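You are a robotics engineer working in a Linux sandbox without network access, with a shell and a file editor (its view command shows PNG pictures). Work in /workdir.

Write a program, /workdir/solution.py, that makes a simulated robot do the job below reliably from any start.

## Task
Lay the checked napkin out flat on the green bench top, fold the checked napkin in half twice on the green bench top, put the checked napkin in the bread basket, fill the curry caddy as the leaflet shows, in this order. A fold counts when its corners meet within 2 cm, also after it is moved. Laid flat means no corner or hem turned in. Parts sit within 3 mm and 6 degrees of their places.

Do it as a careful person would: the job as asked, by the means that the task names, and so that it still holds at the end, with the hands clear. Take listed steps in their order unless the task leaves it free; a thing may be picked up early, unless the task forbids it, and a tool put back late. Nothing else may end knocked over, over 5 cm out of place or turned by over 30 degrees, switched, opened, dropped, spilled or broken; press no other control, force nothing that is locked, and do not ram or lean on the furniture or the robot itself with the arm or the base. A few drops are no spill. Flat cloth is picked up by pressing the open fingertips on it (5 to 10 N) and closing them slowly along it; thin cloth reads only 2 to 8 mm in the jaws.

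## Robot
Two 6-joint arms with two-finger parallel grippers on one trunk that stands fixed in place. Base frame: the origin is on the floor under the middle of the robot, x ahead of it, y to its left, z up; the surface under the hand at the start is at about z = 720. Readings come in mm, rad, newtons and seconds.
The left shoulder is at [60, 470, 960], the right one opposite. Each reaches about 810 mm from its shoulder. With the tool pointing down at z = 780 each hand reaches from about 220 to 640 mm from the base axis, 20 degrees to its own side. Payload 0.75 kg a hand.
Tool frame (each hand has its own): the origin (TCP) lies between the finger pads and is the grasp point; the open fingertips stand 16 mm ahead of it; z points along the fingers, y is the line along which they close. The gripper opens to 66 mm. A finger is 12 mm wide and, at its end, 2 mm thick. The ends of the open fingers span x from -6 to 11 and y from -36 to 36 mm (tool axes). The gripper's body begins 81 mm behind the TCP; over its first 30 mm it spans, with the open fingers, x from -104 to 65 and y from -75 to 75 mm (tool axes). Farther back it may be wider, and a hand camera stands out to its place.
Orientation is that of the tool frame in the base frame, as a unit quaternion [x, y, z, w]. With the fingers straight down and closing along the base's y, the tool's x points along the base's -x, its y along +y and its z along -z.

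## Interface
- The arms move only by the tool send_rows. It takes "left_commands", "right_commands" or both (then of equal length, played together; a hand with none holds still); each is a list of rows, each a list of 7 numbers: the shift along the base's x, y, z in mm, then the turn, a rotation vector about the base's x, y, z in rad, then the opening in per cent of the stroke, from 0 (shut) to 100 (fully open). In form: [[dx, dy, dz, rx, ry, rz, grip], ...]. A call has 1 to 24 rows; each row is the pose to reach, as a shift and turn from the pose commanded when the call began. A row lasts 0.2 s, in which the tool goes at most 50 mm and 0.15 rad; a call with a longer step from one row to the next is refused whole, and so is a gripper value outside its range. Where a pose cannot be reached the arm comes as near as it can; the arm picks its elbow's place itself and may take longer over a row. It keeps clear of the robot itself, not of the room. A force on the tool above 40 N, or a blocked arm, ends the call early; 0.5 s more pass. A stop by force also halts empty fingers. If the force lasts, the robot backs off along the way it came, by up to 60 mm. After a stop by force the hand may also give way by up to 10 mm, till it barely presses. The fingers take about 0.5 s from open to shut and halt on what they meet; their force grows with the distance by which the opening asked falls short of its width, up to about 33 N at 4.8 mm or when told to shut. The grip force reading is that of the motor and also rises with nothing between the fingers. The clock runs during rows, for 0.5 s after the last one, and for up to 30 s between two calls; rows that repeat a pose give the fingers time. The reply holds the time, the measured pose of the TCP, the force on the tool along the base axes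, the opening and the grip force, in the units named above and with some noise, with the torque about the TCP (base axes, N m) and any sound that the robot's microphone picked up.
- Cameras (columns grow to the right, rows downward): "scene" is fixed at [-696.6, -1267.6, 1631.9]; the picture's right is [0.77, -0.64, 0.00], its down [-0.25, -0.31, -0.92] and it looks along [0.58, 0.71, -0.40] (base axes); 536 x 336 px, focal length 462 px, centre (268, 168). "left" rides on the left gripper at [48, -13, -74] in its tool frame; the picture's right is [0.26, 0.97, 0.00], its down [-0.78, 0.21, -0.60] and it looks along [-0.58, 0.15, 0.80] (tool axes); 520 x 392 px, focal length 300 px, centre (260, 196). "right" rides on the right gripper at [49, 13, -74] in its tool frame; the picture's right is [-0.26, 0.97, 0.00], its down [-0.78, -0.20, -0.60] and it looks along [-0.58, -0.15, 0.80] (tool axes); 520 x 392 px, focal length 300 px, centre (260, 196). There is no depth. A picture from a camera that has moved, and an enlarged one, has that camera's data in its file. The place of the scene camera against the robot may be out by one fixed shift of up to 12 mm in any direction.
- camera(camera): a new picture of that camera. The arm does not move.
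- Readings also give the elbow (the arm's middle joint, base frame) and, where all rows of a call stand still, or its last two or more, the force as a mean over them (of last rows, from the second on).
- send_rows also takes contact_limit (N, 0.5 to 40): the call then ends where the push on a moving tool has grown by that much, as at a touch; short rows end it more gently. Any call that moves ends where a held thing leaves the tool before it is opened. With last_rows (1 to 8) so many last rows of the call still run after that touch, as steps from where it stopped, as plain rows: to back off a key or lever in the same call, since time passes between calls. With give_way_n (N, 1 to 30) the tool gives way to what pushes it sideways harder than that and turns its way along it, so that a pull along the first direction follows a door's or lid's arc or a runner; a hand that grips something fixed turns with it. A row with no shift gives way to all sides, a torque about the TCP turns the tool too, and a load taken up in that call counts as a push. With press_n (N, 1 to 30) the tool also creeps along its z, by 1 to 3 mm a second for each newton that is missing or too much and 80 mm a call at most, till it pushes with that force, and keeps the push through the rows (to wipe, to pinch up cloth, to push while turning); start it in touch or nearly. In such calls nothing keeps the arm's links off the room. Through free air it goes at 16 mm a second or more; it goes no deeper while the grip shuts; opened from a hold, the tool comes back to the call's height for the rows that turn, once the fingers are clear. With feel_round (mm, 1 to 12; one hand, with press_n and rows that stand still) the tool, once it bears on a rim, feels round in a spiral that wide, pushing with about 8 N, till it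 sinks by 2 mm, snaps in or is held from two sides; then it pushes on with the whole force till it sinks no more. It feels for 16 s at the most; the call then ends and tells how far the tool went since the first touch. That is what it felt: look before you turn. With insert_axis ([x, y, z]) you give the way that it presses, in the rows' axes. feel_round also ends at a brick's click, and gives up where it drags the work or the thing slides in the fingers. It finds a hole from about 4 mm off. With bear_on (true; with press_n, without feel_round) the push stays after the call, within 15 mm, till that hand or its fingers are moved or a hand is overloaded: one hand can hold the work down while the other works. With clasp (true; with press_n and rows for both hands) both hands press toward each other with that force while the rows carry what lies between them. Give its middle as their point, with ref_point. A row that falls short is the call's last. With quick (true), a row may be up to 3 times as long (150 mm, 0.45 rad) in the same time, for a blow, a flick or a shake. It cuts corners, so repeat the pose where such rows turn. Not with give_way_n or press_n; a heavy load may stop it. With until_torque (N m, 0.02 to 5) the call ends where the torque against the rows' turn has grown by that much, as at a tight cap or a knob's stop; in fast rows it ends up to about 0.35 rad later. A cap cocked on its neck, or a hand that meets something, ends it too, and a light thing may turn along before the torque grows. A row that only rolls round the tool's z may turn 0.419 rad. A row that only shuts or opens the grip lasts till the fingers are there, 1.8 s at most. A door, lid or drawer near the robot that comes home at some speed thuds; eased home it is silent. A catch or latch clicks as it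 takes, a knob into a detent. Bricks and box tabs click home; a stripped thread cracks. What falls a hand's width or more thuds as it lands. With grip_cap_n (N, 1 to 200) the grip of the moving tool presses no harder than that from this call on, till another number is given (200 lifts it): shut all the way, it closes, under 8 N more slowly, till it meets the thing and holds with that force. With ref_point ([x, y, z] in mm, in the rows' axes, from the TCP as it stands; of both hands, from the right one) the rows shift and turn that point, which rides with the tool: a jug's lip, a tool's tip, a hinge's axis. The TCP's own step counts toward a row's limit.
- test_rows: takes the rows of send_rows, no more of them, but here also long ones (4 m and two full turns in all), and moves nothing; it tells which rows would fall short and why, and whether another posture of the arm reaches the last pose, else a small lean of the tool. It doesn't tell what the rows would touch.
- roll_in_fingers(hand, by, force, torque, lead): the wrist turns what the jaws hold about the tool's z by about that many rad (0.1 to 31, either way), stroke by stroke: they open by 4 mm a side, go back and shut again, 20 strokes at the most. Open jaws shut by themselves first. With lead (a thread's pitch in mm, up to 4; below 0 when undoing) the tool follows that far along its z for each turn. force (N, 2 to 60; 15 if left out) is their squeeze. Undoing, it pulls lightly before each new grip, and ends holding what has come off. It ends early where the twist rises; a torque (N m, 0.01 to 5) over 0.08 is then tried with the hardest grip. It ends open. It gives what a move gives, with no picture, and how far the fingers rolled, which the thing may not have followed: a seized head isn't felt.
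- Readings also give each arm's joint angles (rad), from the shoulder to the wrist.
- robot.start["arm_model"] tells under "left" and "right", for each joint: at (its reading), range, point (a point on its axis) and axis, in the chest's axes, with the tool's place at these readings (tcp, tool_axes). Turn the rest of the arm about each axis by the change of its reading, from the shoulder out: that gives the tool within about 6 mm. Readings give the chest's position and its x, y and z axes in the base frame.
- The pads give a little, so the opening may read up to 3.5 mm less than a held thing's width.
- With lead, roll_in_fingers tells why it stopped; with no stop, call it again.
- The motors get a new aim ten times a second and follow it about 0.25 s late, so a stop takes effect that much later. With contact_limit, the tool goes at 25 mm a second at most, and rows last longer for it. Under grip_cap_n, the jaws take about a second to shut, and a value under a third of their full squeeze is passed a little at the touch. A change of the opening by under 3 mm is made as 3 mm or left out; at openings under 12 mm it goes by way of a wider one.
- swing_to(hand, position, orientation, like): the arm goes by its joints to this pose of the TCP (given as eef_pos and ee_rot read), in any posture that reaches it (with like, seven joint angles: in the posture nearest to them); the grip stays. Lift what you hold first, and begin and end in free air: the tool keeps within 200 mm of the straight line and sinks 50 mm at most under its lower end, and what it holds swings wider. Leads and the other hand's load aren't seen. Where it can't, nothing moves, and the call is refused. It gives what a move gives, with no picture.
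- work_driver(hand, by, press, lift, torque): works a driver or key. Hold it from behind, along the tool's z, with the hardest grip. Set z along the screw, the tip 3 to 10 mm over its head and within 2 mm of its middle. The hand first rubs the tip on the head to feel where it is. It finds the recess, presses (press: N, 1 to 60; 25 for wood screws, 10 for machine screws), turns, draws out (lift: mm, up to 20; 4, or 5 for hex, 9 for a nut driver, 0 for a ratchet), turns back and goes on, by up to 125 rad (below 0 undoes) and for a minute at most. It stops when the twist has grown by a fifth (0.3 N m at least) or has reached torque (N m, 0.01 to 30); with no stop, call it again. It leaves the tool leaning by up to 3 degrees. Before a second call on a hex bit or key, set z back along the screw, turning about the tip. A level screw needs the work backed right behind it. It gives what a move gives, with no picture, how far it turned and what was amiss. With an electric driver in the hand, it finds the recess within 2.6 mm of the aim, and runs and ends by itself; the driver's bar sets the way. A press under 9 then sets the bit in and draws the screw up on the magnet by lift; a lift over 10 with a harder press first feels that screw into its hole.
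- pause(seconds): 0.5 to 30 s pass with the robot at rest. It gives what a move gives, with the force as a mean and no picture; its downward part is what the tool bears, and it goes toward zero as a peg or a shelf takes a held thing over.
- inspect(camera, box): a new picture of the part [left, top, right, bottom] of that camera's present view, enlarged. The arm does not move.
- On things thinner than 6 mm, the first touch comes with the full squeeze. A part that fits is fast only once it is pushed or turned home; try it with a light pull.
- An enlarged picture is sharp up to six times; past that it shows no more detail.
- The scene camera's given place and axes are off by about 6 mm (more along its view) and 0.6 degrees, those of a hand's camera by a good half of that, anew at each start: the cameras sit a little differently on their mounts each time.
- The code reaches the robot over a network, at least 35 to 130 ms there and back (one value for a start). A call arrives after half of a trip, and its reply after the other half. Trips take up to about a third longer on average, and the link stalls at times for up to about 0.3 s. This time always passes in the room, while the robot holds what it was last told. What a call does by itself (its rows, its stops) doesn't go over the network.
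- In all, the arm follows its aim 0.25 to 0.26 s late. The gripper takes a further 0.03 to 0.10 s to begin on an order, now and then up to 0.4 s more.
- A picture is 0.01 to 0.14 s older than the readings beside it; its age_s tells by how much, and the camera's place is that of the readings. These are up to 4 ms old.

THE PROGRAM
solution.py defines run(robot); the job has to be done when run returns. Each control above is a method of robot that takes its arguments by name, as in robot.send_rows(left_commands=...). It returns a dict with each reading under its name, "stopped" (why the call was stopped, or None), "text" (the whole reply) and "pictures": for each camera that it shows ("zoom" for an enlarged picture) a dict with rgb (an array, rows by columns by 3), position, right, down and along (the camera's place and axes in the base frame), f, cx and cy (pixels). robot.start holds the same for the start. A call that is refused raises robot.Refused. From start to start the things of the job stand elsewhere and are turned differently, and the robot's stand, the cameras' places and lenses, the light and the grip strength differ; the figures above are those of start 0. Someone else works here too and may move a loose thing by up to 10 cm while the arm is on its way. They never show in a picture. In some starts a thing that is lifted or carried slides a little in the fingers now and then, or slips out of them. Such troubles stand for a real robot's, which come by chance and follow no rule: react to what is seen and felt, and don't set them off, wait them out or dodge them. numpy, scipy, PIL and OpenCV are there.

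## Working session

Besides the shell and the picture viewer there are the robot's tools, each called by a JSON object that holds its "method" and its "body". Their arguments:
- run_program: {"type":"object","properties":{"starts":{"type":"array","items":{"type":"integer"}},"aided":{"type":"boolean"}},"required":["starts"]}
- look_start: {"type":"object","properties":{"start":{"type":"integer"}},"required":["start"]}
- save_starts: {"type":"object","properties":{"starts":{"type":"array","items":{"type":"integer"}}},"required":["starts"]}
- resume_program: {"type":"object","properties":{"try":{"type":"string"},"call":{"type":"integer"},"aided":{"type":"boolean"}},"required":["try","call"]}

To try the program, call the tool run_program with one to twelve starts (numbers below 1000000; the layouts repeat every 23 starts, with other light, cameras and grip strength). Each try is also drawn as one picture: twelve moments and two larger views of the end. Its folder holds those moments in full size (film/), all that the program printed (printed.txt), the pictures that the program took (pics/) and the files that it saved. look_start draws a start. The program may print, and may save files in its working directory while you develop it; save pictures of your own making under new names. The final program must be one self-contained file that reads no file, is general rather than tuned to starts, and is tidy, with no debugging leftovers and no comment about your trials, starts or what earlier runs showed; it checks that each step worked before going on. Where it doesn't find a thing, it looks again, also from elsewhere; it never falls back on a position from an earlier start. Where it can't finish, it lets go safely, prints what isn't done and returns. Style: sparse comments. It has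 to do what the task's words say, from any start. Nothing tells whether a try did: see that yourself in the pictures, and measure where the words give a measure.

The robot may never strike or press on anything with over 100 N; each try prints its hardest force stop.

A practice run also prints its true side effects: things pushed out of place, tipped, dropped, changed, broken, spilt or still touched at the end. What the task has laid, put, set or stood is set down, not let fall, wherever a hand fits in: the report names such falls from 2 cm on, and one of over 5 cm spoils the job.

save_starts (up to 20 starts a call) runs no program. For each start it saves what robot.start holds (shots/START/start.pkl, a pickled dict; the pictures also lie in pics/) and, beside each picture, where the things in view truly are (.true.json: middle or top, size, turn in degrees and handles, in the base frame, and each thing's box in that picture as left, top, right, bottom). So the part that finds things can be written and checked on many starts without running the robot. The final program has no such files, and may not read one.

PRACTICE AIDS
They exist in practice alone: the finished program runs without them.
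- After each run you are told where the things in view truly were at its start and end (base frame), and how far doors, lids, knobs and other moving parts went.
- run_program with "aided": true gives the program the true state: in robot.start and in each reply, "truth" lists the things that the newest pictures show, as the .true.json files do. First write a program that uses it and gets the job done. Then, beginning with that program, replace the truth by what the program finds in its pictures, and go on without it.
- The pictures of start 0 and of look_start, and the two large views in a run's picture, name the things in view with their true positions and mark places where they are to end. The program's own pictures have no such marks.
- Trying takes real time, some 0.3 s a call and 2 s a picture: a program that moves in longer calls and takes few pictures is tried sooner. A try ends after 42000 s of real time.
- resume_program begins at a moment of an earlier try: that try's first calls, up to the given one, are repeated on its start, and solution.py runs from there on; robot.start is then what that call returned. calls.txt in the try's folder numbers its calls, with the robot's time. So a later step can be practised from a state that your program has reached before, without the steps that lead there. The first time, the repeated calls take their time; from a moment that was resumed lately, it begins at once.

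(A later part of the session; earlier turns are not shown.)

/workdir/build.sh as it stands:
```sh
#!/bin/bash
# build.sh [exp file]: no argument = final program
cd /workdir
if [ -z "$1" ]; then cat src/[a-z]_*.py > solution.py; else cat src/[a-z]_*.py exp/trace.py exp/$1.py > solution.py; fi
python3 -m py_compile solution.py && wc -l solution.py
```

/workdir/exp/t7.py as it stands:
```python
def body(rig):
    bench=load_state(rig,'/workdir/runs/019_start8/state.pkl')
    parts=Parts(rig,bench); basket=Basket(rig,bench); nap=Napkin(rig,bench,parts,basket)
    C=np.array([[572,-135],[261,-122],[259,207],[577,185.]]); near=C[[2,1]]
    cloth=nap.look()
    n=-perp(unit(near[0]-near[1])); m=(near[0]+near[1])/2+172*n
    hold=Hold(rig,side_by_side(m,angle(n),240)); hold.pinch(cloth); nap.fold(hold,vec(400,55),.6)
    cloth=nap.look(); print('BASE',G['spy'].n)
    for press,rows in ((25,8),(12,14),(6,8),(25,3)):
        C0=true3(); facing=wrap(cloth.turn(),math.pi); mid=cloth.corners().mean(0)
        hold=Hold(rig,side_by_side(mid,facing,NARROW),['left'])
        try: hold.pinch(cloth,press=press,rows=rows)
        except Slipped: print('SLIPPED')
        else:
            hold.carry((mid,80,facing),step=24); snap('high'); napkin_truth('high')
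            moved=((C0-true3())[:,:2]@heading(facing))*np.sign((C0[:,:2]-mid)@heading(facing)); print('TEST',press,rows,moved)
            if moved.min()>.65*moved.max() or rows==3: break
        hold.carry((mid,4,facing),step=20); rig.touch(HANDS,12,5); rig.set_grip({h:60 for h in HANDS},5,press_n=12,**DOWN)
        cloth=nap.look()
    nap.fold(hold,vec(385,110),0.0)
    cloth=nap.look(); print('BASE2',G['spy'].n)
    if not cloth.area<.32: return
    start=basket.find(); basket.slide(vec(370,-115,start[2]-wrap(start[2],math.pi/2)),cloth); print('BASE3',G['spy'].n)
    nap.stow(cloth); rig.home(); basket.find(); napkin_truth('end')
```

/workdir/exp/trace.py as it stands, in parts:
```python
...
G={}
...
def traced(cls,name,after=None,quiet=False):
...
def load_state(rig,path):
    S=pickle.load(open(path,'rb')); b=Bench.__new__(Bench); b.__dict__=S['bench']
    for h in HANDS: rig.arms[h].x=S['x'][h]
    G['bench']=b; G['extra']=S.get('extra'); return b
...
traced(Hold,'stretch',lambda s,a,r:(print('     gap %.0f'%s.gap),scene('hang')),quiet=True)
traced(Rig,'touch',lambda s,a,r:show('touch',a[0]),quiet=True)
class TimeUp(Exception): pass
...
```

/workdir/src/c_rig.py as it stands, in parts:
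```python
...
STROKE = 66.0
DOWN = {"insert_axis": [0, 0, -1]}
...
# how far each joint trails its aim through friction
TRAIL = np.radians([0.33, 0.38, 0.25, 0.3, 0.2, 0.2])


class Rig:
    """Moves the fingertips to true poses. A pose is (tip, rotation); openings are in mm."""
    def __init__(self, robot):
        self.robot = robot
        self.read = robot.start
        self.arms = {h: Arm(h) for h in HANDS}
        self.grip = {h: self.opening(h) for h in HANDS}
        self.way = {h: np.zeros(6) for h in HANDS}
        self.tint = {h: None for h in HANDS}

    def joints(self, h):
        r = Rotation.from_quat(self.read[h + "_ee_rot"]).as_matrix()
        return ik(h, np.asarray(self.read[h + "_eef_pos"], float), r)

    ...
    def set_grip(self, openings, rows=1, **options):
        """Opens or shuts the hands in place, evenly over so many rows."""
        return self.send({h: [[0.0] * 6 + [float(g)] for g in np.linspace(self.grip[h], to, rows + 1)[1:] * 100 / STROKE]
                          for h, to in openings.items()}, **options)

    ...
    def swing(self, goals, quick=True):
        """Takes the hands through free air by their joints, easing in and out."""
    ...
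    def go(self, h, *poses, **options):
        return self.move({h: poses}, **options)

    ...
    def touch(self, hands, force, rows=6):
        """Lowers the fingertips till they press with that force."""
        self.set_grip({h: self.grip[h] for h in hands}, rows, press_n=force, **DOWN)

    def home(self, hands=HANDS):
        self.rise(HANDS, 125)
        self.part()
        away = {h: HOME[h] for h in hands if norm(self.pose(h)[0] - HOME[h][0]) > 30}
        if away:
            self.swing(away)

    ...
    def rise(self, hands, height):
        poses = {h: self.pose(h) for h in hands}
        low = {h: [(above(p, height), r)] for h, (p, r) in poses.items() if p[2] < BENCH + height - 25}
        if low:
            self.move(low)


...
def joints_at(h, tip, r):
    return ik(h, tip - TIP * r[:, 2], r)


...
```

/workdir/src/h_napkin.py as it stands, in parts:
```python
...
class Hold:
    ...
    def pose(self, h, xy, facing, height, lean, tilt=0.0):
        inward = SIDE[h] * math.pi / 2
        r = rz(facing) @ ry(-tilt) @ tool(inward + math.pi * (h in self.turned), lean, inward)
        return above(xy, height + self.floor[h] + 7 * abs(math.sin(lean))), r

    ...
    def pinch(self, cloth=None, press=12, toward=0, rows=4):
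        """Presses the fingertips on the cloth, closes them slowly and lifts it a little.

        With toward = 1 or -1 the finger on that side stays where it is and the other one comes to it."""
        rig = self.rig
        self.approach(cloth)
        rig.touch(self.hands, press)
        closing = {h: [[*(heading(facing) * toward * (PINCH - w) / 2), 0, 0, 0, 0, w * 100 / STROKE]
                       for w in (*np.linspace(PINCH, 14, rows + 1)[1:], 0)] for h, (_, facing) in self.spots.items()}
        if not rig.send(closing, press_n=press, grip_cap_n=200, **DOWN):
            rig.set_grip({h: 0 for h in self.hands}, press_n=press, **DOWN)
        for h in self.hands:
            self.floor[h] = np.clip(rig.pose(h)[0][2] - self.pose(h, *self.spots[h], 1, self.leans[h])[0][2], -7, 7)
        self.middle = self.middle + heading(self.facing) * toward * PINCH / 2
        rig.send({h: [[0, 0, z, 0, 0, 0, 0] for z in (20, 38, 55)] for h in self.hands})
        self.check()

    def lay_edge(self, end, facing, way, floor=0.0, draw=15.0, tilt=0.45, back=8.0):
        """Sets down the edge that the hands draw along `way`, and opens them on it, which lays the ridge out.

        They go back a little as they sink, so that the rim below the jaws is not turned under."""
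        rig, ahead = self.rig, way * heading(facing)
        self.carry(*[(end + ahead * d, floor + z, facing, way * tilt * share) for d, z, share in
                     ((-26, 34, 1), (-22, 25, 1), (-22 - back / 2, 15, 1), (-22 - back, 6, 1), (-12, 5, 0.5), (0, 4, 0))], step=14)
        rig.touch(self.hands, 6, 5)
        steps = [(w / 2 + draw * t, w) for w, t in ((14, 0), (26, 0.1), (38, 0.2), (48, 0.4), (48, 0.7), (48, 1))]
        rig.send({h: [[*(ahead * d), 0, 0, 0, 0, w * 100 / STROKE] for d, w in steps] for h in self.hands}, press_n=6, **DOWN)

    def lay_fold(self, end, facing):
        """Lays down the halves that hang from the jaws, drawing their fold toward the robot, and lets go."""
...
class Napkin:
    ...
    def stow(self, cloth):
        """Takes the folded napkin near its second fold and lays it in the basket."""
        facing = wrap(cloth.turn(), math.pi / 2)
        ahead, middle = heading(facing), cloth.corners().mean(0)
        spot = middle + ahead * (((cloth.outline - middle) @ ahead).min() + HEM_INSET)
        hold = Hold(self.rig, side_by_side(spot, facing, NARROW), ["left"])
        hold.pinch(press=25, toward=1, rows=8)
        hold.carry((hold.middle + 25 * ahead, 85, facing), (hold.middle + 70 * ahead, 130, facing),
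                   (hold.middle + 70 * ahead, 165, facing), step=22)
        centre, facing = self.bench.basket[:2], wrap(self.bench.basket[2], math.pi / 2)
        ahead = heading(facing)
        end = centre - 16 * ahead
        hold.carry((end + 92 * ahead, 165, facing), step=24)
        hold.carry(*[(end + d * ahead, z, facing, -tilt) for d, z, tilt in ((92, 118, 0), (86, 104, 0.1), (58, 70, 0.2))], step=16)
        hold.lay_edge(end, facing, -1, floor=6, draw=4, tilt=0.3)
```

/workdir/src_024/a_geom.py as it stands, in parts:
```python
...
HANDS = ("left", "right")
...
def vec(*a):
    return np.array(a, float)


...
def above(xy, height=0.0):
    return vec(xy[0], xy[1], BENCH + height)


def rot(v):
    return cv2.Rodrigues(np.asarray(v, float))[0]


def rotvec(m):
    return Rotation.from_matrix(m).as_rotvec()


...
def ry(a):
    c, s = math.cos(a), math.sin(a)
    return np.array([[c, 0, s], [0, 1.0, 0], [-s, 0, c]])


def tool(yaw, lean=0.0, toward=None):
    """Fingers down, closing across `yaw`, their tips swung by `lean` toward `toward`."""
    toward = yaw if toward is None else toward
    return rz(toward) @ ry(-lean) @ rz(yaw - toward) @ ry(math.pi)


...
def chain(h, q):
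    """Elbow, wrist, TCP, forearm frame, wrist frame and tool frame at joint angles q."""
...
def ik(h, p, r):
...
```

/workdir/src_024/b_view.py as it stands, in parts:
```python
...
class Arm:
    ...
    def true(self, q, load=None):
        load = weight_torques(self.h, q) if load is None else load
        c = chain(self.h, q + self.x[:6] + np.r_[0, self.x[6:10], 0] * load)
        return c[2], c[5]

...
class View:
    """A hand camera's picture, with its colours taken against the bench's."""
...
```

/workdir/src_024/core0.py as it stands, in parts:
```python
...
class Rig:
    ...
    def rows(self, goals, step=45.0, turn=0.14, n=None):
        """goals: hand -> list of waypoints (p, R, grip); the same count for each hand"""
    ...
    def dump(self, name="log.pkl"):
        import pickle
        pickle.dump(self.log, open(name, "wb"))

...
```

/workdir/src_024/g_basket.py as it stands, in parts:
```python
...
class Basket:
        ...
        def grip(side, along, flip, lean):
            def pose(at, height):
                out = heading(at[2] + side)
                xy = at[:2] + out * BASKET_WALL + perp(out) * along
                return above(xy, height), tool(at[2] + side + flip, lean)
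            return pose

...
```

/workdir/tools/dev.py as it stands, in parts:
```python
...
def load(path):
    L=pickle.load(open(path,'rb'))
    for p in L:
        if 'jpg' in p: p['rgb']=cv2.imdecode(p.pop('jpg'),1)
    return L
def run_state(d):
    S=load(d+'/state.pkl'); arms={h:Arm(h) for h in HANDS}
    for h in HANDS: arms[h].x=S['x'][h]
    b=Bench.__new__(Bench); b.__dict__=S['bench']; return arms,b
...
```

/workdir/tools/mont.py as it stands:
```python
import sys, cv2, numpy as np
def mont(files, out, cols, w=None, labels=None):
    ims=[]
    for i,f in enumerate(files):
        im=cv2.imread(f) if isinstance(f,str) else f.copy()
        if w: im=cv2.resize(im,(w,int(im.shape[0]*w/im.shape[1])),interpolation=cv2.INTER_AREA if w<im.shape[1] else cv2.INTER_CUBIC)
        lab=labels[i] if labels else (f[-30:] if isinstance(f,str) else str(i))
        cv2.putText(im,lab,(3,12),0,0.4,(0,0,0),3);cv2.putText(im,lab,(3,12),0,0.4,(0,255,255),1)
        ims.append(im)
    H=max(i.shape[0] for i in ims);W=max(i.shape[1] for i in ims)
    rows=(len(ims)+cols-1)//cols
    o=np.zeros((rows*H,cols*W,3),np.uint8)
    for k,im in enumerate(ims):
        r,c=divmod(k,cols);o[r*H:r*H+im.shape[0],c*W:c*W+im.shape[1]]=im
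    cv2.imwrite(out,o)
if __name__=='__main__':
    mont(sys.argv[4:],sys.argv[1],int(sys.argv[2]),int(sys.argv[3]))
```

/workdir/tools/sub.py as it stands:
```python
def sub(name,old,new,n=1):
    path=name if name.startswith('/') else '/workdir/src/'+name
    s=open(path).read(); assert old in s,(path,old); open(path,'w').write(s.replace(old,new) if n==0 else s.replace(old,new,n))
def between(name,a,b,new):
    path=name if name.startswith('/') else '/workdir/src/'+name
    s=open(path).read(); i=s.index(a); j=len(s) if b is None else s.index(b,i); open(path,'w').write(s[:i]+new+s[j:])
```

View /workdir/view/a.png

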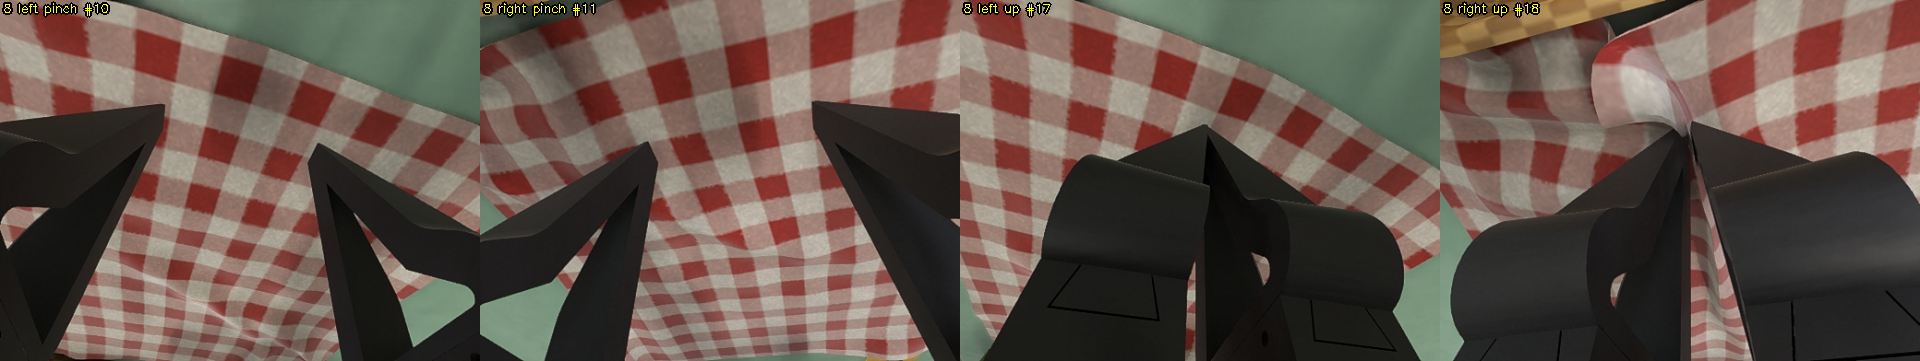

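```bash
cd /workdir && cat tools/weave.py; cat > /tmp/a.py <<'E'
import sys; sys.path.insert(0,'/workdir/tools')
from dev import *
for run in ('023','024'):
    d=f'/workdir/runs/{run}_start8'; arms,b=run_state(d)
    for p in load(d+'/log.pkl'):
        if p['cam']!='scene' and any(k in p['tag'] for k in('touch','pinch','after','shut')):
            v=View(arms[p['cam']],p); tip,r=arms[p['cam']].true(v.q); tip=tip+16*r[:,2]
            print(run,p['n'],p['cam'],p['tag'],tip.round(1),'y-axis',r[:,1].round(3),'tool z',np.degrees(r[:2,2]).round(2),'dz(+y finger minus -y) %.2f'%(60*r[2,1]))
E
python3 /tmp/a.py
```

```text
import sys; sys.path.insert(0,'/workdir/tools')
from dev import *
def weave_fit(v,centre,half=(45,45),facing=0.,height=1.):
    """fit camera tilt+height so that the pattern is square; returns rotation correction (rad, base axes), dz, yaw, phases, quality"""
    dye=1-np.exp(-v.a); ok=v.free>.99
    uv=np.dstack(np.meshgrid(np.arange(4,516,4.),np.arange(4,388,4.))).reshape(-1,2)
    xy=v.onto(uv,height); d=(xy-centre)@rz(facing)[:2,:2]
    keep=(abs(d)<half).all(1)&(sample(v.free,uv)>.99); uv=uv[keep]; y=sample(cv2.GaussianBlur(dye,(0,0),2),uv); y=(y-y.mean())/y.std()
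    rays=v.rays(uv)
    def res(x):
        d=rays@rot([x[0],x[1],0]).T; P=v.p[:2]+d[:,:2]*((BENCH+height-v.p[2]-x[2])/d[:,2:])
        P=(P-P.mean(0))@rz(facing+x[3])[:2,:2]*2*math.pi/34.74
        A=np.c_[np.cos(P),np.sin(P),np.ones(len(P))]
        c=np.linalg.lstsq(A,y,rcond=None)[0]; ph=np.arctan2(c[2:4],c[:2]); S=np.tanh(2.5*np.cos(P-ph))
        A=np.c_[S,S[:,0]*S[:,1],np.ones(len(P))]; return A@np.linalg.lstsq(A,y,rcond=None)[0]-y
    f=min((least_squares(res,[0,0,0,a],x_scale=[.01,.01,1,.01],diff_step=None) for a in (-.15,0,.15)),key=lambda f:f.cost)
    return np.degrees(f.x[:2]),f.x[2],f.x[3],1-2*f.cost/len(y),len(y)
if __name__=='__main__':
    arms,b=run_state('/workdir/runs/020_start12'); L=load('/workdir/runs/020_start12/log.pkl')
    for p in L:
        if p['tag']=='near' or p['n']==189:
            v=View(arms[p['cam']],p); c={193:(380,90),194:(380,-40),213:(394,14),189:(380,20)}[p['n']]
            print(p['n'],p['cam'],weave_fit(v,vec(*c),(70,70) if p['n']!=189 else (110,120)),v.p)
    arms,b=run_state('/workdir/runs/021_start8'); L=load('/workdir/runs/021_start8/log.pkl')
    v=View(arms['right'],L[-1]); print(weave_fit(v,vec(430,-60),(60,45),.1))
    v=View(arms['left'],L[1]); print(weave_fit(v,vec(380,50),(100,130),0))
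023 9 left pinch [423.2 163.8 754.2] y-axis [ 1. -0.  0.] tool z [ 0.1  -0.24] dz(+y finger minus -y) 0.10
023 10 right pinch [424.8 -76.7 752.1] y-axis [-1.   -0.01  0.01] tool z [-0.27 -0.17] dz(+y finger minus -y) 0.28
023 14 left touch [428.2 157.6 723.6] y-axis [1.   0.02 0.01] tool z [ 0.57 -1.18] dz(+y finger minus -y) 0.57
023 15 right touch [426.3 -76.2 720.8] y-axis [-1.   -0.01 -0.01] tool z [0.32 0.88] dz(+y finger minus -y) -0.35
024 9 left pinch [424.1 164.4 751.7] y-axis [ 1.    0.   -0.01] tool z [-0.4   0.38] dz(+y finger minus -y) -0.42
024 10 right pinch [428.9 -76.3 752.3] y-axis [-1.   -0.01  0.01] tool z [-0.26 -0.04] dz(+y finger minus -y) 0.27
024 30 left A25 touch [434.8 109.6 724. ] y-axis [ 0.02  1.   -0.02] tool z [ 1.64 -1.06] dz(+y finger minus -y) -1.08
024 33 left A25 shut [450.   92.8 723.8] y-axis [ 0.02  1.   -0.07] tool z [ 5.01 -4.4 ] dz(+y finger minus -y) -4.51
024 34 right A25 shut [409.6 -45.6 721.8] y-axis [0.02 0.99 0.1 ] tool z [4.41 5.85] dz(+y finger minus -y) 6.23
024 37 left A25 after [438.8 104.6 725.3] y-axis [ 0.01  1.   -0.04] tool z [ 2.59 -2.06] dz(+y finger minus -y) -2.12
024 40 left B5 touch [445.1 111.7 724. ] y-axis [ 0.04  1.   -0.01] tool z [ 0.06 -0.44] dz(+y finger minus -y) -0.46
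024 42 left B5 shut [446.8 108.1 723.8] y-axis [ 0.04  1.   -0.02] tool z [ 0.33 -1.05] dz(+y finger minus -y) -1.09
024 43 right B5 shut [392.3 -59.8 721.3] y-axis [0.05 1.   0.01] tool z [0.76 0.53] dz(+y finger minus -y) 0.59
024 46 left B5 after [440.8 112.9 745.5] y-axis [0.05 1.   0.  ] tool z [-1.07  0.23] dz(+y finger minus -y) 0.19
024 49 left Cslow touch [449.5 107.1 723.8] y-axis [ 0.07  1.   -0.01] tool z [ 1.55 -0.7 ] dz(+y finger minus -y) -0.61
024 51 left Cslow shut [452.4 103.4 723.7] y-axis [ 0.08  1.   -0.02] tool z [ 2.42 -1.31] dz(+y finger minus -y) -1.17
024 52 right Cslow shut [405.6 -48.4 721.5] y-axis [0.08 1.   0.04] tool z [1.48 2.37] dz(+y finger minus -y) 2.60
024 55 left Cslow after [441.1 108.  738. ] y-axis [0.09 1.   0.01] tool z [0.7  0.38] dz(+y finger minus -y) 0.47
024 58 left Dedge touch [450.9 154.  725. ] y-axis [ 0.03  0.99 -0.09] tool z [-0.43 -5.26] dz(+y finger minus -y) -5.52
024 61 left Dedge shut [448.3 128.6 749.2] y-axis [ 0.02  1.   -0.08] tool z [-1.41 -4.72] dz(+y finger minus -y) -4.98
024 62 right Dedge shut [437.6 -84.4 740. ] y-axis [ 0.05  1.   -0.02] tool z [-0.26 -1.08] dz(+y finger minus -y) -1.14
024 67 left Dedge after [449.5 152.4 741.8] y-axis [ 0.03  1.   -0.09] tool z [-0.92 -4.96] dz(+y finger minus -y) -5.22
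024 70 left Flean touch [465.4  84.1 727.4] y-axis [0.07 1.   0.01] tool z [23.64 -1.19] dz(+y finger minus -y) 0.49
024 72 left Flean shut [470.8  81.7 727.4] y-axis [ 0.05  1.   -0.02] tool z [23.95 -2.09] dz(+y finger minus -y) -1.01
024 73 right Flean shut [424.3 -67.2 727.9] y-axis [0.1  0.99 0.  ] tool z [23.52 -2.48] dz(+y finger minus -y) 0.01
024 76 left Flean after [461.8  86.4 740.1] y-axis [0.07 1.   0.03] tool z [22.38 -0.19] dz(+y finger minus -y) 1.50
```

```bash
cd /workdir
cat > exp/t8.py <<'E'
def body(rig):
    spy=G['spy']; h='right'; rec=[]
    cmd=[np.array(rig.read[h+'_eef_pos'],float),Rotation.from_quat(rig.read[h+'_ee_rot']).as_matrix()]
    _send=Rig.send
    def send(self,rows,**o):
        ok=_send(self,rows,**o)
        if h in rows:
            r=np.array(rows[h][-1]); cmd[0]=cmd[0]+r[:3]; cmd[1]=rot(r[3:6])@cmd[1]
        return ok
    Rig.send=send
    for xy,yaw,lean,tow in (((560,-300),1.57,0,1.57),((560,-300),1.57,.4,1.57),((560,-380),0,.35,0),((330,-410),0,0,0)):
        r=tool(yaw,lean,tow); rig.swing({h:(above(xy,120),r,60)}); rig.go(h,(above(xy,22),r))
        for dz in (-8,-8,-8,-8,-8,-8,-8):
            rig.send({h:[[0,0,dz,0,0,0,90]]*3}); R=rig.read
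            rec.append(dict(cmd=(cmd[0].copy(),cmd[1].copy()),q=rig.joints(h),F=R.get(h+'_mean force',R[h+'_force']),M=R[h+'_moment'],stopped=R['stopped'],k=(xy,lean)))
            print(xy,lean,cmd[0],rig.pose(h)[0],rec[-1]['F'],rec[-1]['M'],R['stopped'])
            if rec[-1]['F'][2]>24: break
        rig.go(h,(above(xy,60),r)); rig.rise([h],120)
    pickle.dump(rec,open('rec.pkl','wb'))
E
./build.sh t8; python3 tools/mock.py 8 2>&1 | tail -5; tail -3 /tmp/mock_start8/log.txt
```

```text
1699 solution.py
mock time 50.20000000000003
(330, -410) 0 [ 328.7 -408.7  706.7] [ 328.6 -408.8  690.7] [0, 0, 0] [0, 0, 0] None
(330, -410) 0 [ 328.7 -408.7  698.7] [ 328.6 -408.8  682.7] [0, 0, 0] [0, 0, 0] None
END t=50 real 0
```

{"method": "run_program", "body": {"starts": [8], "aided": true}}

```text
start 8: the program ran to its end; ended at 46 s after 35 calls; force stops 1, the hardest at 47 N; side effects: none; picture: runs/026_start8/film.png
truly, at the start (base frame, mm): checked napkin middle [462.0, 57.0, 739.0], its own corners [[354.0, 78.0, 721.0], [396.0, -33.0, 725.0], [544.0, -14.0, 721.0], [531.0, 199.0, 721.0]], 28% lying open; green bench top top [590.0, 63.0, 720.0], turned -90.0 degrees; roti basket top [385.0, -232.0, 724.0], turned -89.0 degrees; curry caddy middle [571.0, 323.0, 732.0], turned 23.0 degrees; yellow dhal pot middle [394.0, 492.0, 741.0], turned 61.0 degrees; red curry pot middle [409.0, 266.0, 741.0], turned -93.0 degrees; red pot lid middle [306.0, 451.0, 732.0], turned 118.0 degrees; green chutney pot middle [590.0, 476.0, 741.0], turned -163.0 degrees; green pot lid middle [320.0, 309.0, 732.0], turned 76.0 degrees; bread basket middle [385.0, -232.0, 737.0], turned -89.0 degrees
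truly, at the end (base frame, mm): checked napkin middle [462.0, 57.0, 739.0], its own corners [[354.0, 78.0, 721.0], [396.0, -33.0, 725.0], [544.0, -14.0, 721.0], [531.0, 199.0, 721.0]], 28% lying open; green bench top top [590.0, 63.0, 720.0], turned -90.0 degrees; roti basket top [385.0, -232.0, 724.0], turned -89.0 degrees; curry caddy middle [571.0, 323.0, 732.0], turned 23.0 degrees; yellow dhal pot middle [394.0, 492.0, 741.0], turned 61.0 degrees; yellow pot lid middle [327.0, 208.0, 732.0], turned -109.0 degrees; red curry pot middle [409.0, 266.0, 741.0], turned -93.0 degrees; red pot lid middle [306.0, 451.0, 732.0], turned 118.0 degrees; green chutney pot middle [590.0, 476.0, 741.0], turned -163.0 degrees; green pot lid middle [320.0, 309.0, 732.0], turned 76.0 degrees; bread basket middle [385.0, -232.0, 737.0], turned -89.0 degrees
```

```bash
cd /workdir; cut -c1-200 runs/026_start8/log.txt; cat > /tmp/a.py <<'E'
import sys; sys.path.insert(0,'/workdir/tools')
from dev import *
rec=load('/workdir/runs/026_start8/rec.pkl'); h='right'
def jac(h,q):
    c=chain(h,q); J=[]
    for k in range(6):
        d=np.zeros(6); d[k]=1e-5; e=chain(h,q+d); J.append(np.r_[(e[2]-c[2])/1000,rotvec(e[5]@c[5].T)]/1e-5)
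    return np.array(J).T
for r in rec:
    dq=ik(h,*r['cmd'])-r['q']; tau=-jac(h,r['q']).T@np.r_[r['F'],r['M']]
    print(r['k'],np.degrees(dq).round(2),tau.round(2),(tau/dq).round(0))
E
python3 /tmp/a.py
```

```text
(560, -300) 0 [ 556.6 -300.3  743.2] [ 555.9 -301.1  733.3] [-0.18, -0.4, 1.63] [0.02, 0.08, 0.02] None
(560, -300) 0 [ 556.6 -300.3  735.2] [ 555.7 -300.8  724.4] [0.57, 0.1, 1.3] [0.02, 0.09, 0.05] None
(560, -300) 0 [ 556.6 -300.3  727.2] [ 556.2 -300.9  721.6] [-2.77, -1.46, 8.09] [-0.04, 0.34, 0.03] None
(560, -300) 0 [ 556.6 -300.3  719.2] [ 556.7 -300.9  721.5] [-7.94, -3.67, 19.93] [-0.05, 0.83, 0.1] None
(560, -300) 0 [ 556.6 -300.3  711.2] [ 557.3 -300.9  721.6] [-11.62, -4.96, 27.72] [-0.09, 1.2, 0.15] None
(560, -300) 0.4 [ 562.8 -310.   750.4] [ 559.4 -300.1  740.4] [-0.64, 0.09, 1.69] [-0.01, 0.05, -0.01] None
(560, -300) 0.4 [ 562.8 -310.   742.4] [ 559.1 -300.   733. ] [-0.32, 0.16, 1.28] [0.0, 0.07, 0.01] None
(560, -300) 0.4 [ 562.8 -310.   734.4] [ 558.6 -300.1  727.9] [-5.11, -1.17, 7.4] [-0.1, 0.2, -0.05] None
(560, -300) 0.4 [ 562.8 -310.   726.4] [ 559.3 -300.5  727.8] [-11.97, -3.95, 19.46] [-0.17, 0.62, 0.01] None
(560, -300) 0.4 [ 562.8 -310.   718.4] [ 559.8 -300.4  727.9] [-17.99, -6.56, 29.14] [-0.26, 0.99, 0.12] None
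(560, -380) 0.35 [ 555.6 -385.1  748.1] [ 558.4 -381.8  739.3] [0.4, 0.38, 1.66] [-0.03, 0.07, 0.02] None
(560, -380) 0.35 [ 555.6 -385.1  740.1] [ 557.6 -382.3  730. ] [0.15, -0.26, 1.68] [-0.01, 0.11, 0.02] None
(560, -380) 0.35 [ 555.6 -385.1  732.1] [ 556.1 -382.6  721.7] [-2.06, -0.38, 2.83] [0.02, 0.08, 0.08] None
(560, -380) 0.35 [ 555.6 -385.1  724.1] [ 557.5 -382.2  721.6] [-9.98, -1.59, 15.28] [0.43, 0.31, 0.35] None
(560, -380) 0.35 [ 555.6 -385.1  716.1] [ 558.9 -382.1  721.6] [-19.24, -3.95, 28.85] [0.8, 0.52, 0.64] None
(330, -410) 0 [ 330.5 -414.1  739.9] [ 328.8 -410.8  733.7] [-0.06, 0.32, 1.53] [0.01, 0.08, 0.02] None
(330, -410) 0 [ 330.5 -414.1  731.9] [ 328.  -411.3  726.3] [-0.64, 0.45, 1.54] [-0.04, 0.07, -0.06] None
(330, -410) 0 [ 330.5 -414.1  723.9] [ 327.5 -411.5  720.5] [-3.38, -0.25, 14.69] [0.48, 0.23, 0.08] None
   ! call 33 t=43.5  ['stopped in row 3 (right hand): the force on the tool passed its limit at 47 N (the readings are from after the stop); the commanded pose is now the measured one']
(330, -410) 0 [ 330.5 -414.1  715.9] [ 327.6 -411.6  720.5] [-10.19, -3.07, 39.15] [0.29, 0.04, 0.1] stopped in row 3 (right hand): the force on the tool passed its limit at 47 N (the readings are fro
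END t=46 real 147
((560, -300), 0) [ 0.56 -0.52  2.47 -1.59 -4.05  1.33] [ 0.15  0.72  0.24  0.03 -0.13  0.02] [ 15. -80.   6.  -1.   2.   1.]
((560, -300), 0) [ 0.52 -0.58  2.41 -1.61 -3.94  1.32] [-0.    0.73  0.45  0.    0.03  0.05] [ -0. -72.  11.  -0.  -0.   2.]
((560, -300), 0) [ 0.52  0.09  2.22 -1.57 -4.26  1.32] [ 0.23  3.22  0.58  0.04 -0.97  0.03] [  25. 2029.   15.   -1.   13.    1.]
((560, -300), 0) [ 0.5   1.01  2.12 -1.46 -5.03  1.34] [ 0.38  7.72  1.08  0.03 -2.57  0.1 ] [ 43. 440.  29.  -1.  29.   4.]
((560, -300), 0) [ 0.5   2.03  1.84 -1.42 -5.62  1.34] [ 0.35 10.59  1.29 -0.   -3.71  0.16] [ 40. 299.  40.   0.  38.   7.]
((560, -300), 0.4) [-0.34 -0.12  1.46  1.04 -3.18 -1.68] [-0.14  0.7   0.16 -0.11 -0.18 -0.03] [  24. -342.    6.   -6.    3.    1.]
((560, -300), 0.4) [-0.32 -0.03  1.41  1.02 -3.3  -1.7 ] [-0.14  0.53  0.15 -0.1  -0.15 -0.02] [   25. -1062.     6.    -5.     3.     1.]
((560, -300), 0.4) [-0.18  0.33  1.25  0.77 -3.72 -1.61] [-0.2   2.49 -0.27 -0.14 -1.2  -0.12] [ 65. 429. -12. -11.  18.   4.]
((560, -300), 0.4) [ 0.05  1.18  1.2   0.63 -4.61 -1.82] [ 0.01  6.75 -0.31 -0.29 -3.   -0.24] [ 12. 328. -15. -27.  37.   8.]
((560, -300), 0.4) [ 0.14  2.19  0.93  0.66 -5.23 -2.12] [ 0.22 10.02 -0.57 -0.29 -4.57 -0.29] [ 91. 262. -35. -25.  50.   8.]
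((560, -380), 0.35) [ 0.08  1.17 -0.61 -3.66 -0.35  4.02] [-0.17  0.85  0.57  0.02  0.13  0.03] [-119.   42.  -53.   -0.  -22.    0.]
((560, -380), 0.35) [ 0.11  1.08 -0.76 -3.79 -0.21  4.06] [0.12 0.75 0.38 0.04 0.01 0.02] [ 61.  40. -28.  -1.  -3.   0.]
((560, -380), 0.35) [ 0.16  1.16 -0.97 -4.25 -0.29  4.66] [-0.07  0.87 -0.21  0.04 -0.26  0.07] [-26.  43.  12.  -1.  53.   1.]
((560, -380), 0.35) [ 0.11  2.22 -1.13 -4.51 -0.82  4.95] [-0.44  5.16 -0.41 -0.05 -0.95  0.18] [-231.  133.   21.    1.   66.    2.]
((560, -380), 0.35) [ 0.04  3.31 -1.41 -4.43 -1.19  5.14] [-0.39  9.71 -0.93 -0.04 -1.81  0.31] [-491.  168.   38.    0.   87.    3.]
((330, -410), 0) [ 0.29  2.37 -0.74 -3.79 -1.04  3.68] [-0.11  0.35  0.11 -0.02 -0.07  0.02] [-22.   8.  -9.   0.   4.   0.]
((330, -410), 0) [ 0.3   2.53 -0.88 -3.83 -1.19  3.77] [-0.1   0.23 -0.15 -0.09 -0.18 -0.06] [-19.   5.  10.   1.   9.  -1.]
((330, -410), 0) [ 0.4   3.05 -1.11 -4.44 -1.46  4.59] [-0.21  3.15 -0.15 -0.14 -0.79  0.08] [-30.  59.   8.   2.  31.   1.]
((330, -410), 0) [ 0.42  4.78 -1.34 -4.77 -2.96  5.31] [ 0.13  8.37 -0.86  0.05 -2.08  0.1 ] [ 17. 100.  37.  -1.  40.   1.]
```

```bash
cd /workdir
python3 - <<'E'
import sys; sys.path.insert(0,'/workdir/tools')
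from sub import *
sub('c_rig.py','''TRAIL = np.radians([0.33, 0.38, 0.25, 0.3, 0.2, 0.2])
''','''TRAIL = np.radians([0.33, 0.38, 0.25, 0.3, 0.2, 0.2])
STIFFNESS = vec(218, 218, 218, 115, 115, 115)
''')
sub('c_rig.py','''    def home(self''','''    def bracing(self, h, force):
        """The shift and turn of the aim with which the soft joints press straight down, the hand level."""
        q = self.joints(h)
        now = chain(h, q)
        lever = vec(*[chain(h, q + step)[2][2] - now[2][2] for step in np.eye(6) * 0.001])
        aim = chain(h, q - force * lever / STIFFNESS)
        return np.r_[(aim[2] - now[2])[:2], 0, rotvec(aim[5] @ now[5].T)]

    def home(self''')
E
cat > exp/t8.py <<'E'
def body(rig):
    load_state(rig,'/workdir/runs/019_start8/state.pkl'); h='right'
    def rep(tag):
        R=rig.read; p,r=rig.pose(h); F=np.array(R.get(h+'_mean force',R[h+'_force'])); M=np.array(R[h+'_moment']); Mt=M-np.cross(r[:,2]*.016,F)
        print('   ',tag,p-vec(0,0,720),'tilt',np.degrees(r[:2,2]).round(2).tolist(),'F',F,'lever %.0f'%(1000*(Mt@r[:,0])/max(F[2],1)),M.round(2).tolist(),R['stopped'])
    xy=(560,-300); rig.swing({h:(above(xy,120),tool(1.57),60)})
    for mode,press,tilt in (('ff',12,0),('ff',12,.025),('ff',12,-.025),('ffg',12,.025),('ffg',12,-.025),('g',12,0),('ff',20,0),('ffg',20,-.025)):
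        r=ry(-tilt)@tool(1.57); rig.go(h,(above(xy,35),r,60)); rig.go(h,*[(above(xy,z),r) for z in (17,8,4)]); print(mode,press,tilt); rep('before')
        b=rig.bracing(h,press)*('ff' in mode); o=dict(give_way_n=1) if 'g' in mode else {}
        try:
            rig.send({h:[[*(b*t),91] for t in (0,.15,.4,.6,.8,.9,1,1)]},press_n=press,**DOWN,**({} if 'ff' in mode else o)); rep('touch ')
            rig.send({h:[[0]*6+[91]]*6},press_n=press,**DOWN,**o); rep('hold  ')
            rig.send({h:[[0]*6+[g] for g in (75,60,45)]},press_n=press,**DOWN); rep('half  ')
        except G['spy'].Refused as e: print('refused',e)
        rig.send({h:[[*(-b*t+vec(0,0,45*t,0,0,0)),45] for t in (.5,1)]})
E
./build.sh t8; python3 tools/mock.py 8 2>&1 | tail -5; tail -3 /tmp/mock_start8/log.txt; python3 - <<'E'
import sys; sys.path.insert(0,'/workdir/tools')
from dev import *
class R: pass
g=R(); g.joints=lambda h:joints_at(h,above((560,-300),0),tool(1.57)); b=Rig.bracing(g,'right',12); print(b[:3],np.degrees(b[3:]))
E
```

```text
1704 solution.py
mock time 63.10000000000004
    hold   [ 544.1 -312.1   -2.7] tilt [-4.8, -1.21] F [0 0 0] lever 0 [0, 0, 0] None
    half   [ 544.1 -312.1   -2.7] tilt [-4.8, -1.21] F [0 0 0] lever 0 [0, 0, 0] None
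END t=63 real 0
[-11.25  -3.83   0.  ] [-0.79  2.33  0.  ]
```

{"method": "run_program", "body": {"starts": [8], "aided": true}}

```text
start 8: the program ran to its end; ended at 76 s after 49 calls; force stops 0; side effects: none; picture: runs/027_start8/film.png
truly, at the start (base frame, mm): checked napkin middle [462.0, 57.0, 739.0], its own corners [[354.0, 78.0, 721.0], [396.0, -33.0, 725.0], [544.0, -14.0, 721.0], [531.0, 199.0, 721.0]], 28% lying open; green bench top top [590.0, 63.0, 720.0], turned -90.0 degrees; roti basket top [385.0, -232.0, 724.0], turned -89.0 degrees; curry caddy middle [571.0, 323.0, 732.0], turned 23.0 degrees; yellow dhal pot middle [394.0, 492.0, 741.0], turned 61.0 degrees; red curry pot middle [409.0, 266.0, 741.0], turned -93.0 degrees; red pot lid middle [306.0, 451.0, 732.0], turned 118.0 degrees; green chutney pot middle [590.0, 476.0, 741.0], turned -163.0 degrees; green pot lid middle [320.0, 309.0, 732.0], turned 76.0 degrees; bread basket middle [385.0, -232.0, 737.0], turned -89.0 degrees
truly, at the end (base frame, mm): checked napkin middle [462.0, 57.0, 739.0], its own corners [[354.0, 78.0, 721.0], [396.0, -33.0, 725.0], [544.0, -14.0, 721.0], [531.0, 199.0, 721.0]], 28% lying open; green bench top top [590.0, 63.0, 720.0], turned -90.0 degrees; curry caddy middle [571.0, 323.0, 732.0], turned 23.0 degrees; yellow dhal pot middle [394.0, 492.0, 741.0], turned 61.0 degrees; yellow pot lid middle [327.0, 208.0, 732.0], turned -109.0 degrees; red curry pot middle [409.0, 266.0, 741.0], turned -93.0 degrees; red pot lid middle [306.0, 451.0, 732.0], turned 118.0 degrees; green chutney pot middle [590.0, 476.0, 741.0], turned -163.0 degrees; green pot lid middle [320.0, 309.0, 732.0], turned 76.0 degrees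; bread basket middle [385.0, -232.0, 737.0], turned -89.0 degrees
```

```bash
cd /workdir && cut -c1-200 runs/027_start8/log.txt
```

```text
ff 12 0
    before [ 559.9 -299.6    5.1] tilt [0.12, 0.36] F [-3.4  0.2  2.1] lever 2 [-0.03, 0.05, 0.05] None
    touch  [ 559.5 -300.1   -1.2] tilt [-0.04, 0.21] F [-2.7  0.5 11. ] lever 45 [-0.05, -0.45, 0.09] None
    hold   [ 559.6 -300.1   -1.2] tilt [-0.04, 0.21] F [-2.9  0.1 12.3] lever 40 [-0.07, -0.45, 0.07] None
    half   [ 561.4 -300.7   -1.2] tilt [0.05, 0.13] F [-1.  -0.4 12.3] lever 26 [-0.07, -0.3, 0.08] None
ff 12 0.025
    before [ 561.7 -300.3   12. ] tilt [1.83, 0.35] F [-3.6 -0.7  2.1] lever 12 [-0.03, 0.03, 0.09] None
    touch  [ 561.  -300.9   -0.2] tilt [1.74, 0.45] F [ 1.   0.5 13.7] lever -37 [-0.14, 0.49, 0.12] None
    hold   [ 560.9 -300.9   -0.2] tilt [1.73, 0.45] F [ 1.1  0.6 13.6] lever -27 [-0.16, 0.35, 0.05] None
    half   [ 553.6 -300.5   -1.1] tilt [0.05, 0.01] F [-5.5 -1.  16.4] lever -7 [-0.01, 0.2, 0.01] None
ff 12 -0.025
    before [ 567.  -298.1   19.4] tilt [-0.12, 0.52] F [-4.9 -1.8  1.1] lever 26 [-0.02, 0.05, -0.02] None
    touch  [ 563.7 -299.7   -1. ] tilt [-0.69, 0.14] F [-6.1 -2.1 16. ] lever 24 [-0.08, -0.29, -0.09] None
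    hold   [ 563.6 -299.7   -1. ] tilt [-0.69, 0.14] F [-5.1 -1.6 14.6] lever 37 [-0.07, -0.46, -0.02] None
    half   [ 567.4 -299.6   -1.2] tilt [-0.04, 0.16] F [ 0.3 -0.6  8.6] lever 12 [-0.11, -0.11, 0.03] None
ffg 12 0.025
    before [ 561.4 -300.2   12.1] tilt [1.82, 0.51] F [-5.8 -0.3  0.9] lever 42 [-0.03, 0.05, 0.07] None
    touch  [ 560.2 -300.2   -0.4] tilt [1.58, 0.45] F [-1.8 -0.1 14.6] lever -24 [-0.13, 0.38, -0.02] None
    hold   [ 559.9 -300.1   -0.8] tilt [0.61, 0.25] F [-2.1  0.5 12.9] lever -19 [0.01, 0.28, -0.05] None
    half   [ 558.2 -300.5   -1.1] tilt [0.05, -0.01] F [-4.1 -0.9 12.9] lever 8 [0.07, -0.04, -0.04] None
ffg 12 -0.025
    before [ 564.7 -299.8   14.2] tilt [-0.37, 0.44] F [-3.3 -0.2  0.5] lever 13 [-0.08, 0.04, -0.02] None
    touch  [ 562.7 -301.1   -0.8] tilt [-0.54, 0.3] F [-3.8 -0.2 13. ] lever 40 [-0.13, -0.46, -0.05] None
    hold   [ 563.3 -301.3   -1.1] tilt [0.27, 0.19] F [ 0.3  1.1 13.6] lever -35 [-0.01, 0.47, 0.11] None
    half   [ 561.8 -302.    -1.3] tilt [0.03, -0.06] F [-2.5 -0.  12.4] lever 2 [0.06, 0.02, -0.01] None
g 12 0
    before [ 565.2 -301.1   12.4] tilt [1.17, 0.45] F [-2.2  1.5  1.6] lever -16 [-0.02, 0.06, -0.01] None
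    touch  [ 564.6 -301.5   -0.7] tilt [0.75, 0.53] F [-5.5 -1.6  9.5] lever -15 [-0.11, 0.23, 0.02] None
    hold   [ 564.6 -301.5   -1. ] tilt [0.51, 0.44] F [-5.8 -1.7 12.4] lever -19 [-0.09, 0.32, 0.09] None
    half   [ 565.  -301.6   -1.3] tilt [-0.05, 0.17] F [-4.5 -1.3 13.4] lever -2 [-0.17, 0.1, -0.04] None
ff 20 0
    before [ 560.8 -299.5    9.4] tilt [0.28, 0.51] F [-4.5 -0.5  1.9] lever 12 [-0.05, 0.05, -0.02] None
    touch  [ 560.5 -300.    -0.9] tilt [0.35, 0.61] F [ 0.9  0.4 19.7] lever -19 [-0.17, 0.36, -0.02] None
    hold   [ 560.6 -300.    -0.9] tilt [0.35, 0.61] F [-0.3  0.3 20.8] lever -23 [-0.23, 0.48, 0.01] None
    half   [ 559.7 -300.3   -1.2] tilt [0.02, 0.44] F [ 0.4  1.6 21.8] lever -1 [-0.16, 0.02, -0.02] None
ffg 20 -0.025
    before [ 562.3 -299.2   12.8] tilt [-0.77, 0.36] F [-3.6 -1.6  1.1] lever 35 [-0.04, 0.02, -0.04] None
    touch  [ 561.1 -299.7   -0.5] tilt [-1.1, 0.22] F [-4.  -1.  20.1] lever 39 [-0.14, -0.71, -0.06] None
    hold   [ 561.4 -299.8   -0.7] tilt [0.78, -0.08] F [ 0.4  0.6 20.8] lever -22 [0.02, 0.45, 0.02] None
    half   [ 557.2 -299.6   -1.1] tilt [0.05, -0.33] F [-2.8 -0.6 21.7] lever -4 [0.0, 0.14, 0.01] None
END t=76 real 230
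```

```bash
cd /workdir
python3 - <<'E'
import sys; sys.path.insert(0,'/workdir/tools')
from sub import *
between('c_rig.py','    def bracing(self','    def home(self','''    def press(self, hands, force):
        """Presses straight down on both fingertips; the aim is turned against the way the soft joints give."""
        rows = {}
        for h in hands:
            q = self.joints(h)
            now = chain(h, q)
            lever = vec(*[chain(h, q + step)[2][2] - now[2][2] for step in np.eye(6) * 0.001])
            aim = chain(h, q - force * lever / STIFFNESS)
            self.braced[h] = brace = np.r_[aim[2] - now[2], rotvec(aim[5] @ now[5].T)]
            rows[h] = [[*(brace * t * vec(1, 1, 0, 1, 1, 1)), self.grip[h] * 100 / STROKE] for t in (0, 0.15, 0.4, 0.6, 0.8, 1)]
        self.send(rows, press_n=force, **DOWN)

    def lift(self, hands, height):
        """Ends a press and goes straight up."""
        before = {h: self.joints(h) for h in hands}
        self.send({h: [[*(vec(0, 0, height * up, 0, 0, 0) - self.braced[h] * t), self.grip[h] * 100 / STROKE]
                       for t, up in ((0.6, 0), (1, 0.2), (1, 0.6), (1, 1))] for h in hands})
        for h in hands:
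            self.way[h] = np.clip((self.joints(h) - before[h]) / 0.001, -1, 1)

''')
sub('c_rig.py','''        self.tint = {h: None''','''        self.braced = {h: np.zeros(6) for h in HANDS}
        self.tint = {h: None''')
sub('h_napkin.py','rig.touch(self.hands, press)','rig.press(self.hands, press)')
sub('h_napkin.py','rig.send({h: [[0, 0, z, 0, 0, 0, 0] for z in (20, 38, 55)] for h in self.hands})','rig.lift(self.hands, 42)')
sub('h_napkin.py','rig.touch(self.hands, 6, 5)','rig.press(self.hands, 6)')
sub('h_napkin.py','''for h in self.hands}, press_n=6, **DOWN)
''','''for h in self.hands}, press_n=6, **DOWN)
        rig.lift(self.hands, 95)
''')
sub('h_napkin.py','hold.pinch(press=25, toward=1, rows=8)','hold.pinch(press=18, toward=1, rows=6)')
sub('/workdir/exp/trace.py',"traced(Rig,'touch',","traced(Rig,'press',")
sub('/workdir/exp/t7.py',"((25,8),(12,14),(6,8),(25,3))","((14,6),(24,10),(7,3))")
sub('/workdir/exp/t7.py',"rig.touch(HANDS,12,5); rig.set_grip({h:60 for h in HANDS},5,press_n=12,**DOWN)","rig.press(HANDS,12); rig.set_grip({h:60 for h in HANDS},5,press_n=12,**DOWN); rig.lift(HANDS,90)")
sub('/workdir/exp/t7.py',"172*n","168*n")
E
./build.sh t7; FLAT=1 python3 tools/mock.py 8 2>&1 | tail -5; tail -3 /tmp/mock_start8/log.txt
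```

```text
1727 solution.py
mock time 158.1
 find #149-151 t=158 () -> [ 388.5 -237.9    0. ]
NAP end #151 [[452, -197, 1], [287, -197, 1], [287, -32, 1], [452, -32, 1]] 0.25 top 64.0 sides [165, 165, 165, 165] diag 233 233
END t=158 real 7
```

{"method": "resume_program", "body": {"try": "014_start8", "call": 37, "aided": true}}

```text
start 8: the program ran to its end; ended at 192 s after 87 calls; force stops 0; side effects: none; picture: runs/028_start8/film.png
truly, at the start (base frame, mm): checked napkin middle [462.0, 57.0, 739.0], its own corners [[354.0, 78.0, 721.0], [396.0, -33.0, 725.0], [544.0, -14.0, 721.0], [531.0, 199.0, 721.0]], 28% lying open; green bench top top [590.0, 63.0, 720.0], turned -90.0 degrees; roti basket top [385.0, -232.0, 724.0], turned -89.0 degrees; curry caddy middle [571.0, 323.0, 732.0], turned 23.0 degrees; yellow dhal pot middle [394.0, 492.0, 741.0], turned 61.0 degrees; red curry pot middle [409.0, 266.0, 741.0], turned -93.0 degrees; red pot lid middle [306.0, 451.0, 732.0], turned 118.0 degrees; green chutney pot middle [590.0, 476.0, 741.0], turned -163.0 degrees; green pot lid middle [320.0, 309.0, 732.0], turned 76.0 degrees; bread basket middle [385.0, -232.0, 737.0], turned -89.0 degrees
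truly, at the end (base frame, mm): checked napkin middle [376.0, -129.0, 736.0], its own corners [[456.0, -39.0, 725.0], [431.0, -89.0, 725.0], [403.0, -128.0, 724.0], [388.0, -68.0, 724.0]], 23% lying open; green bench top top [590.0, 63.0, 720.0], turned -90.0 degrees; roti basket top [365.0, -116.0, 724.0], turned -91.0 degrees; curry caddy middle [571.0, 323.0, 732.0], turned 23.0 degrees; yellow dhal pot middle [394.0, 492.0, 741.0], turned 61.0 degrees; yellow pot lid middle [327.0, 208.0, 732.0], turned -109.0 degrees; red curry pot middle [409.0, 266.0, 741.0], turned -93.0 degrees; red pot lid middle [306.0, 451.0, 732.0], turned 118.0 degrees; green chutney pot middle [590.0, 476.0, 741.0], turned -163.0 degrees; green pot lid middle [320.0, 309.0, 732.0], turned 76.0 degrees; bread basket middle [365.0, -116.0, 737.0], turned -91.0 degrees
```

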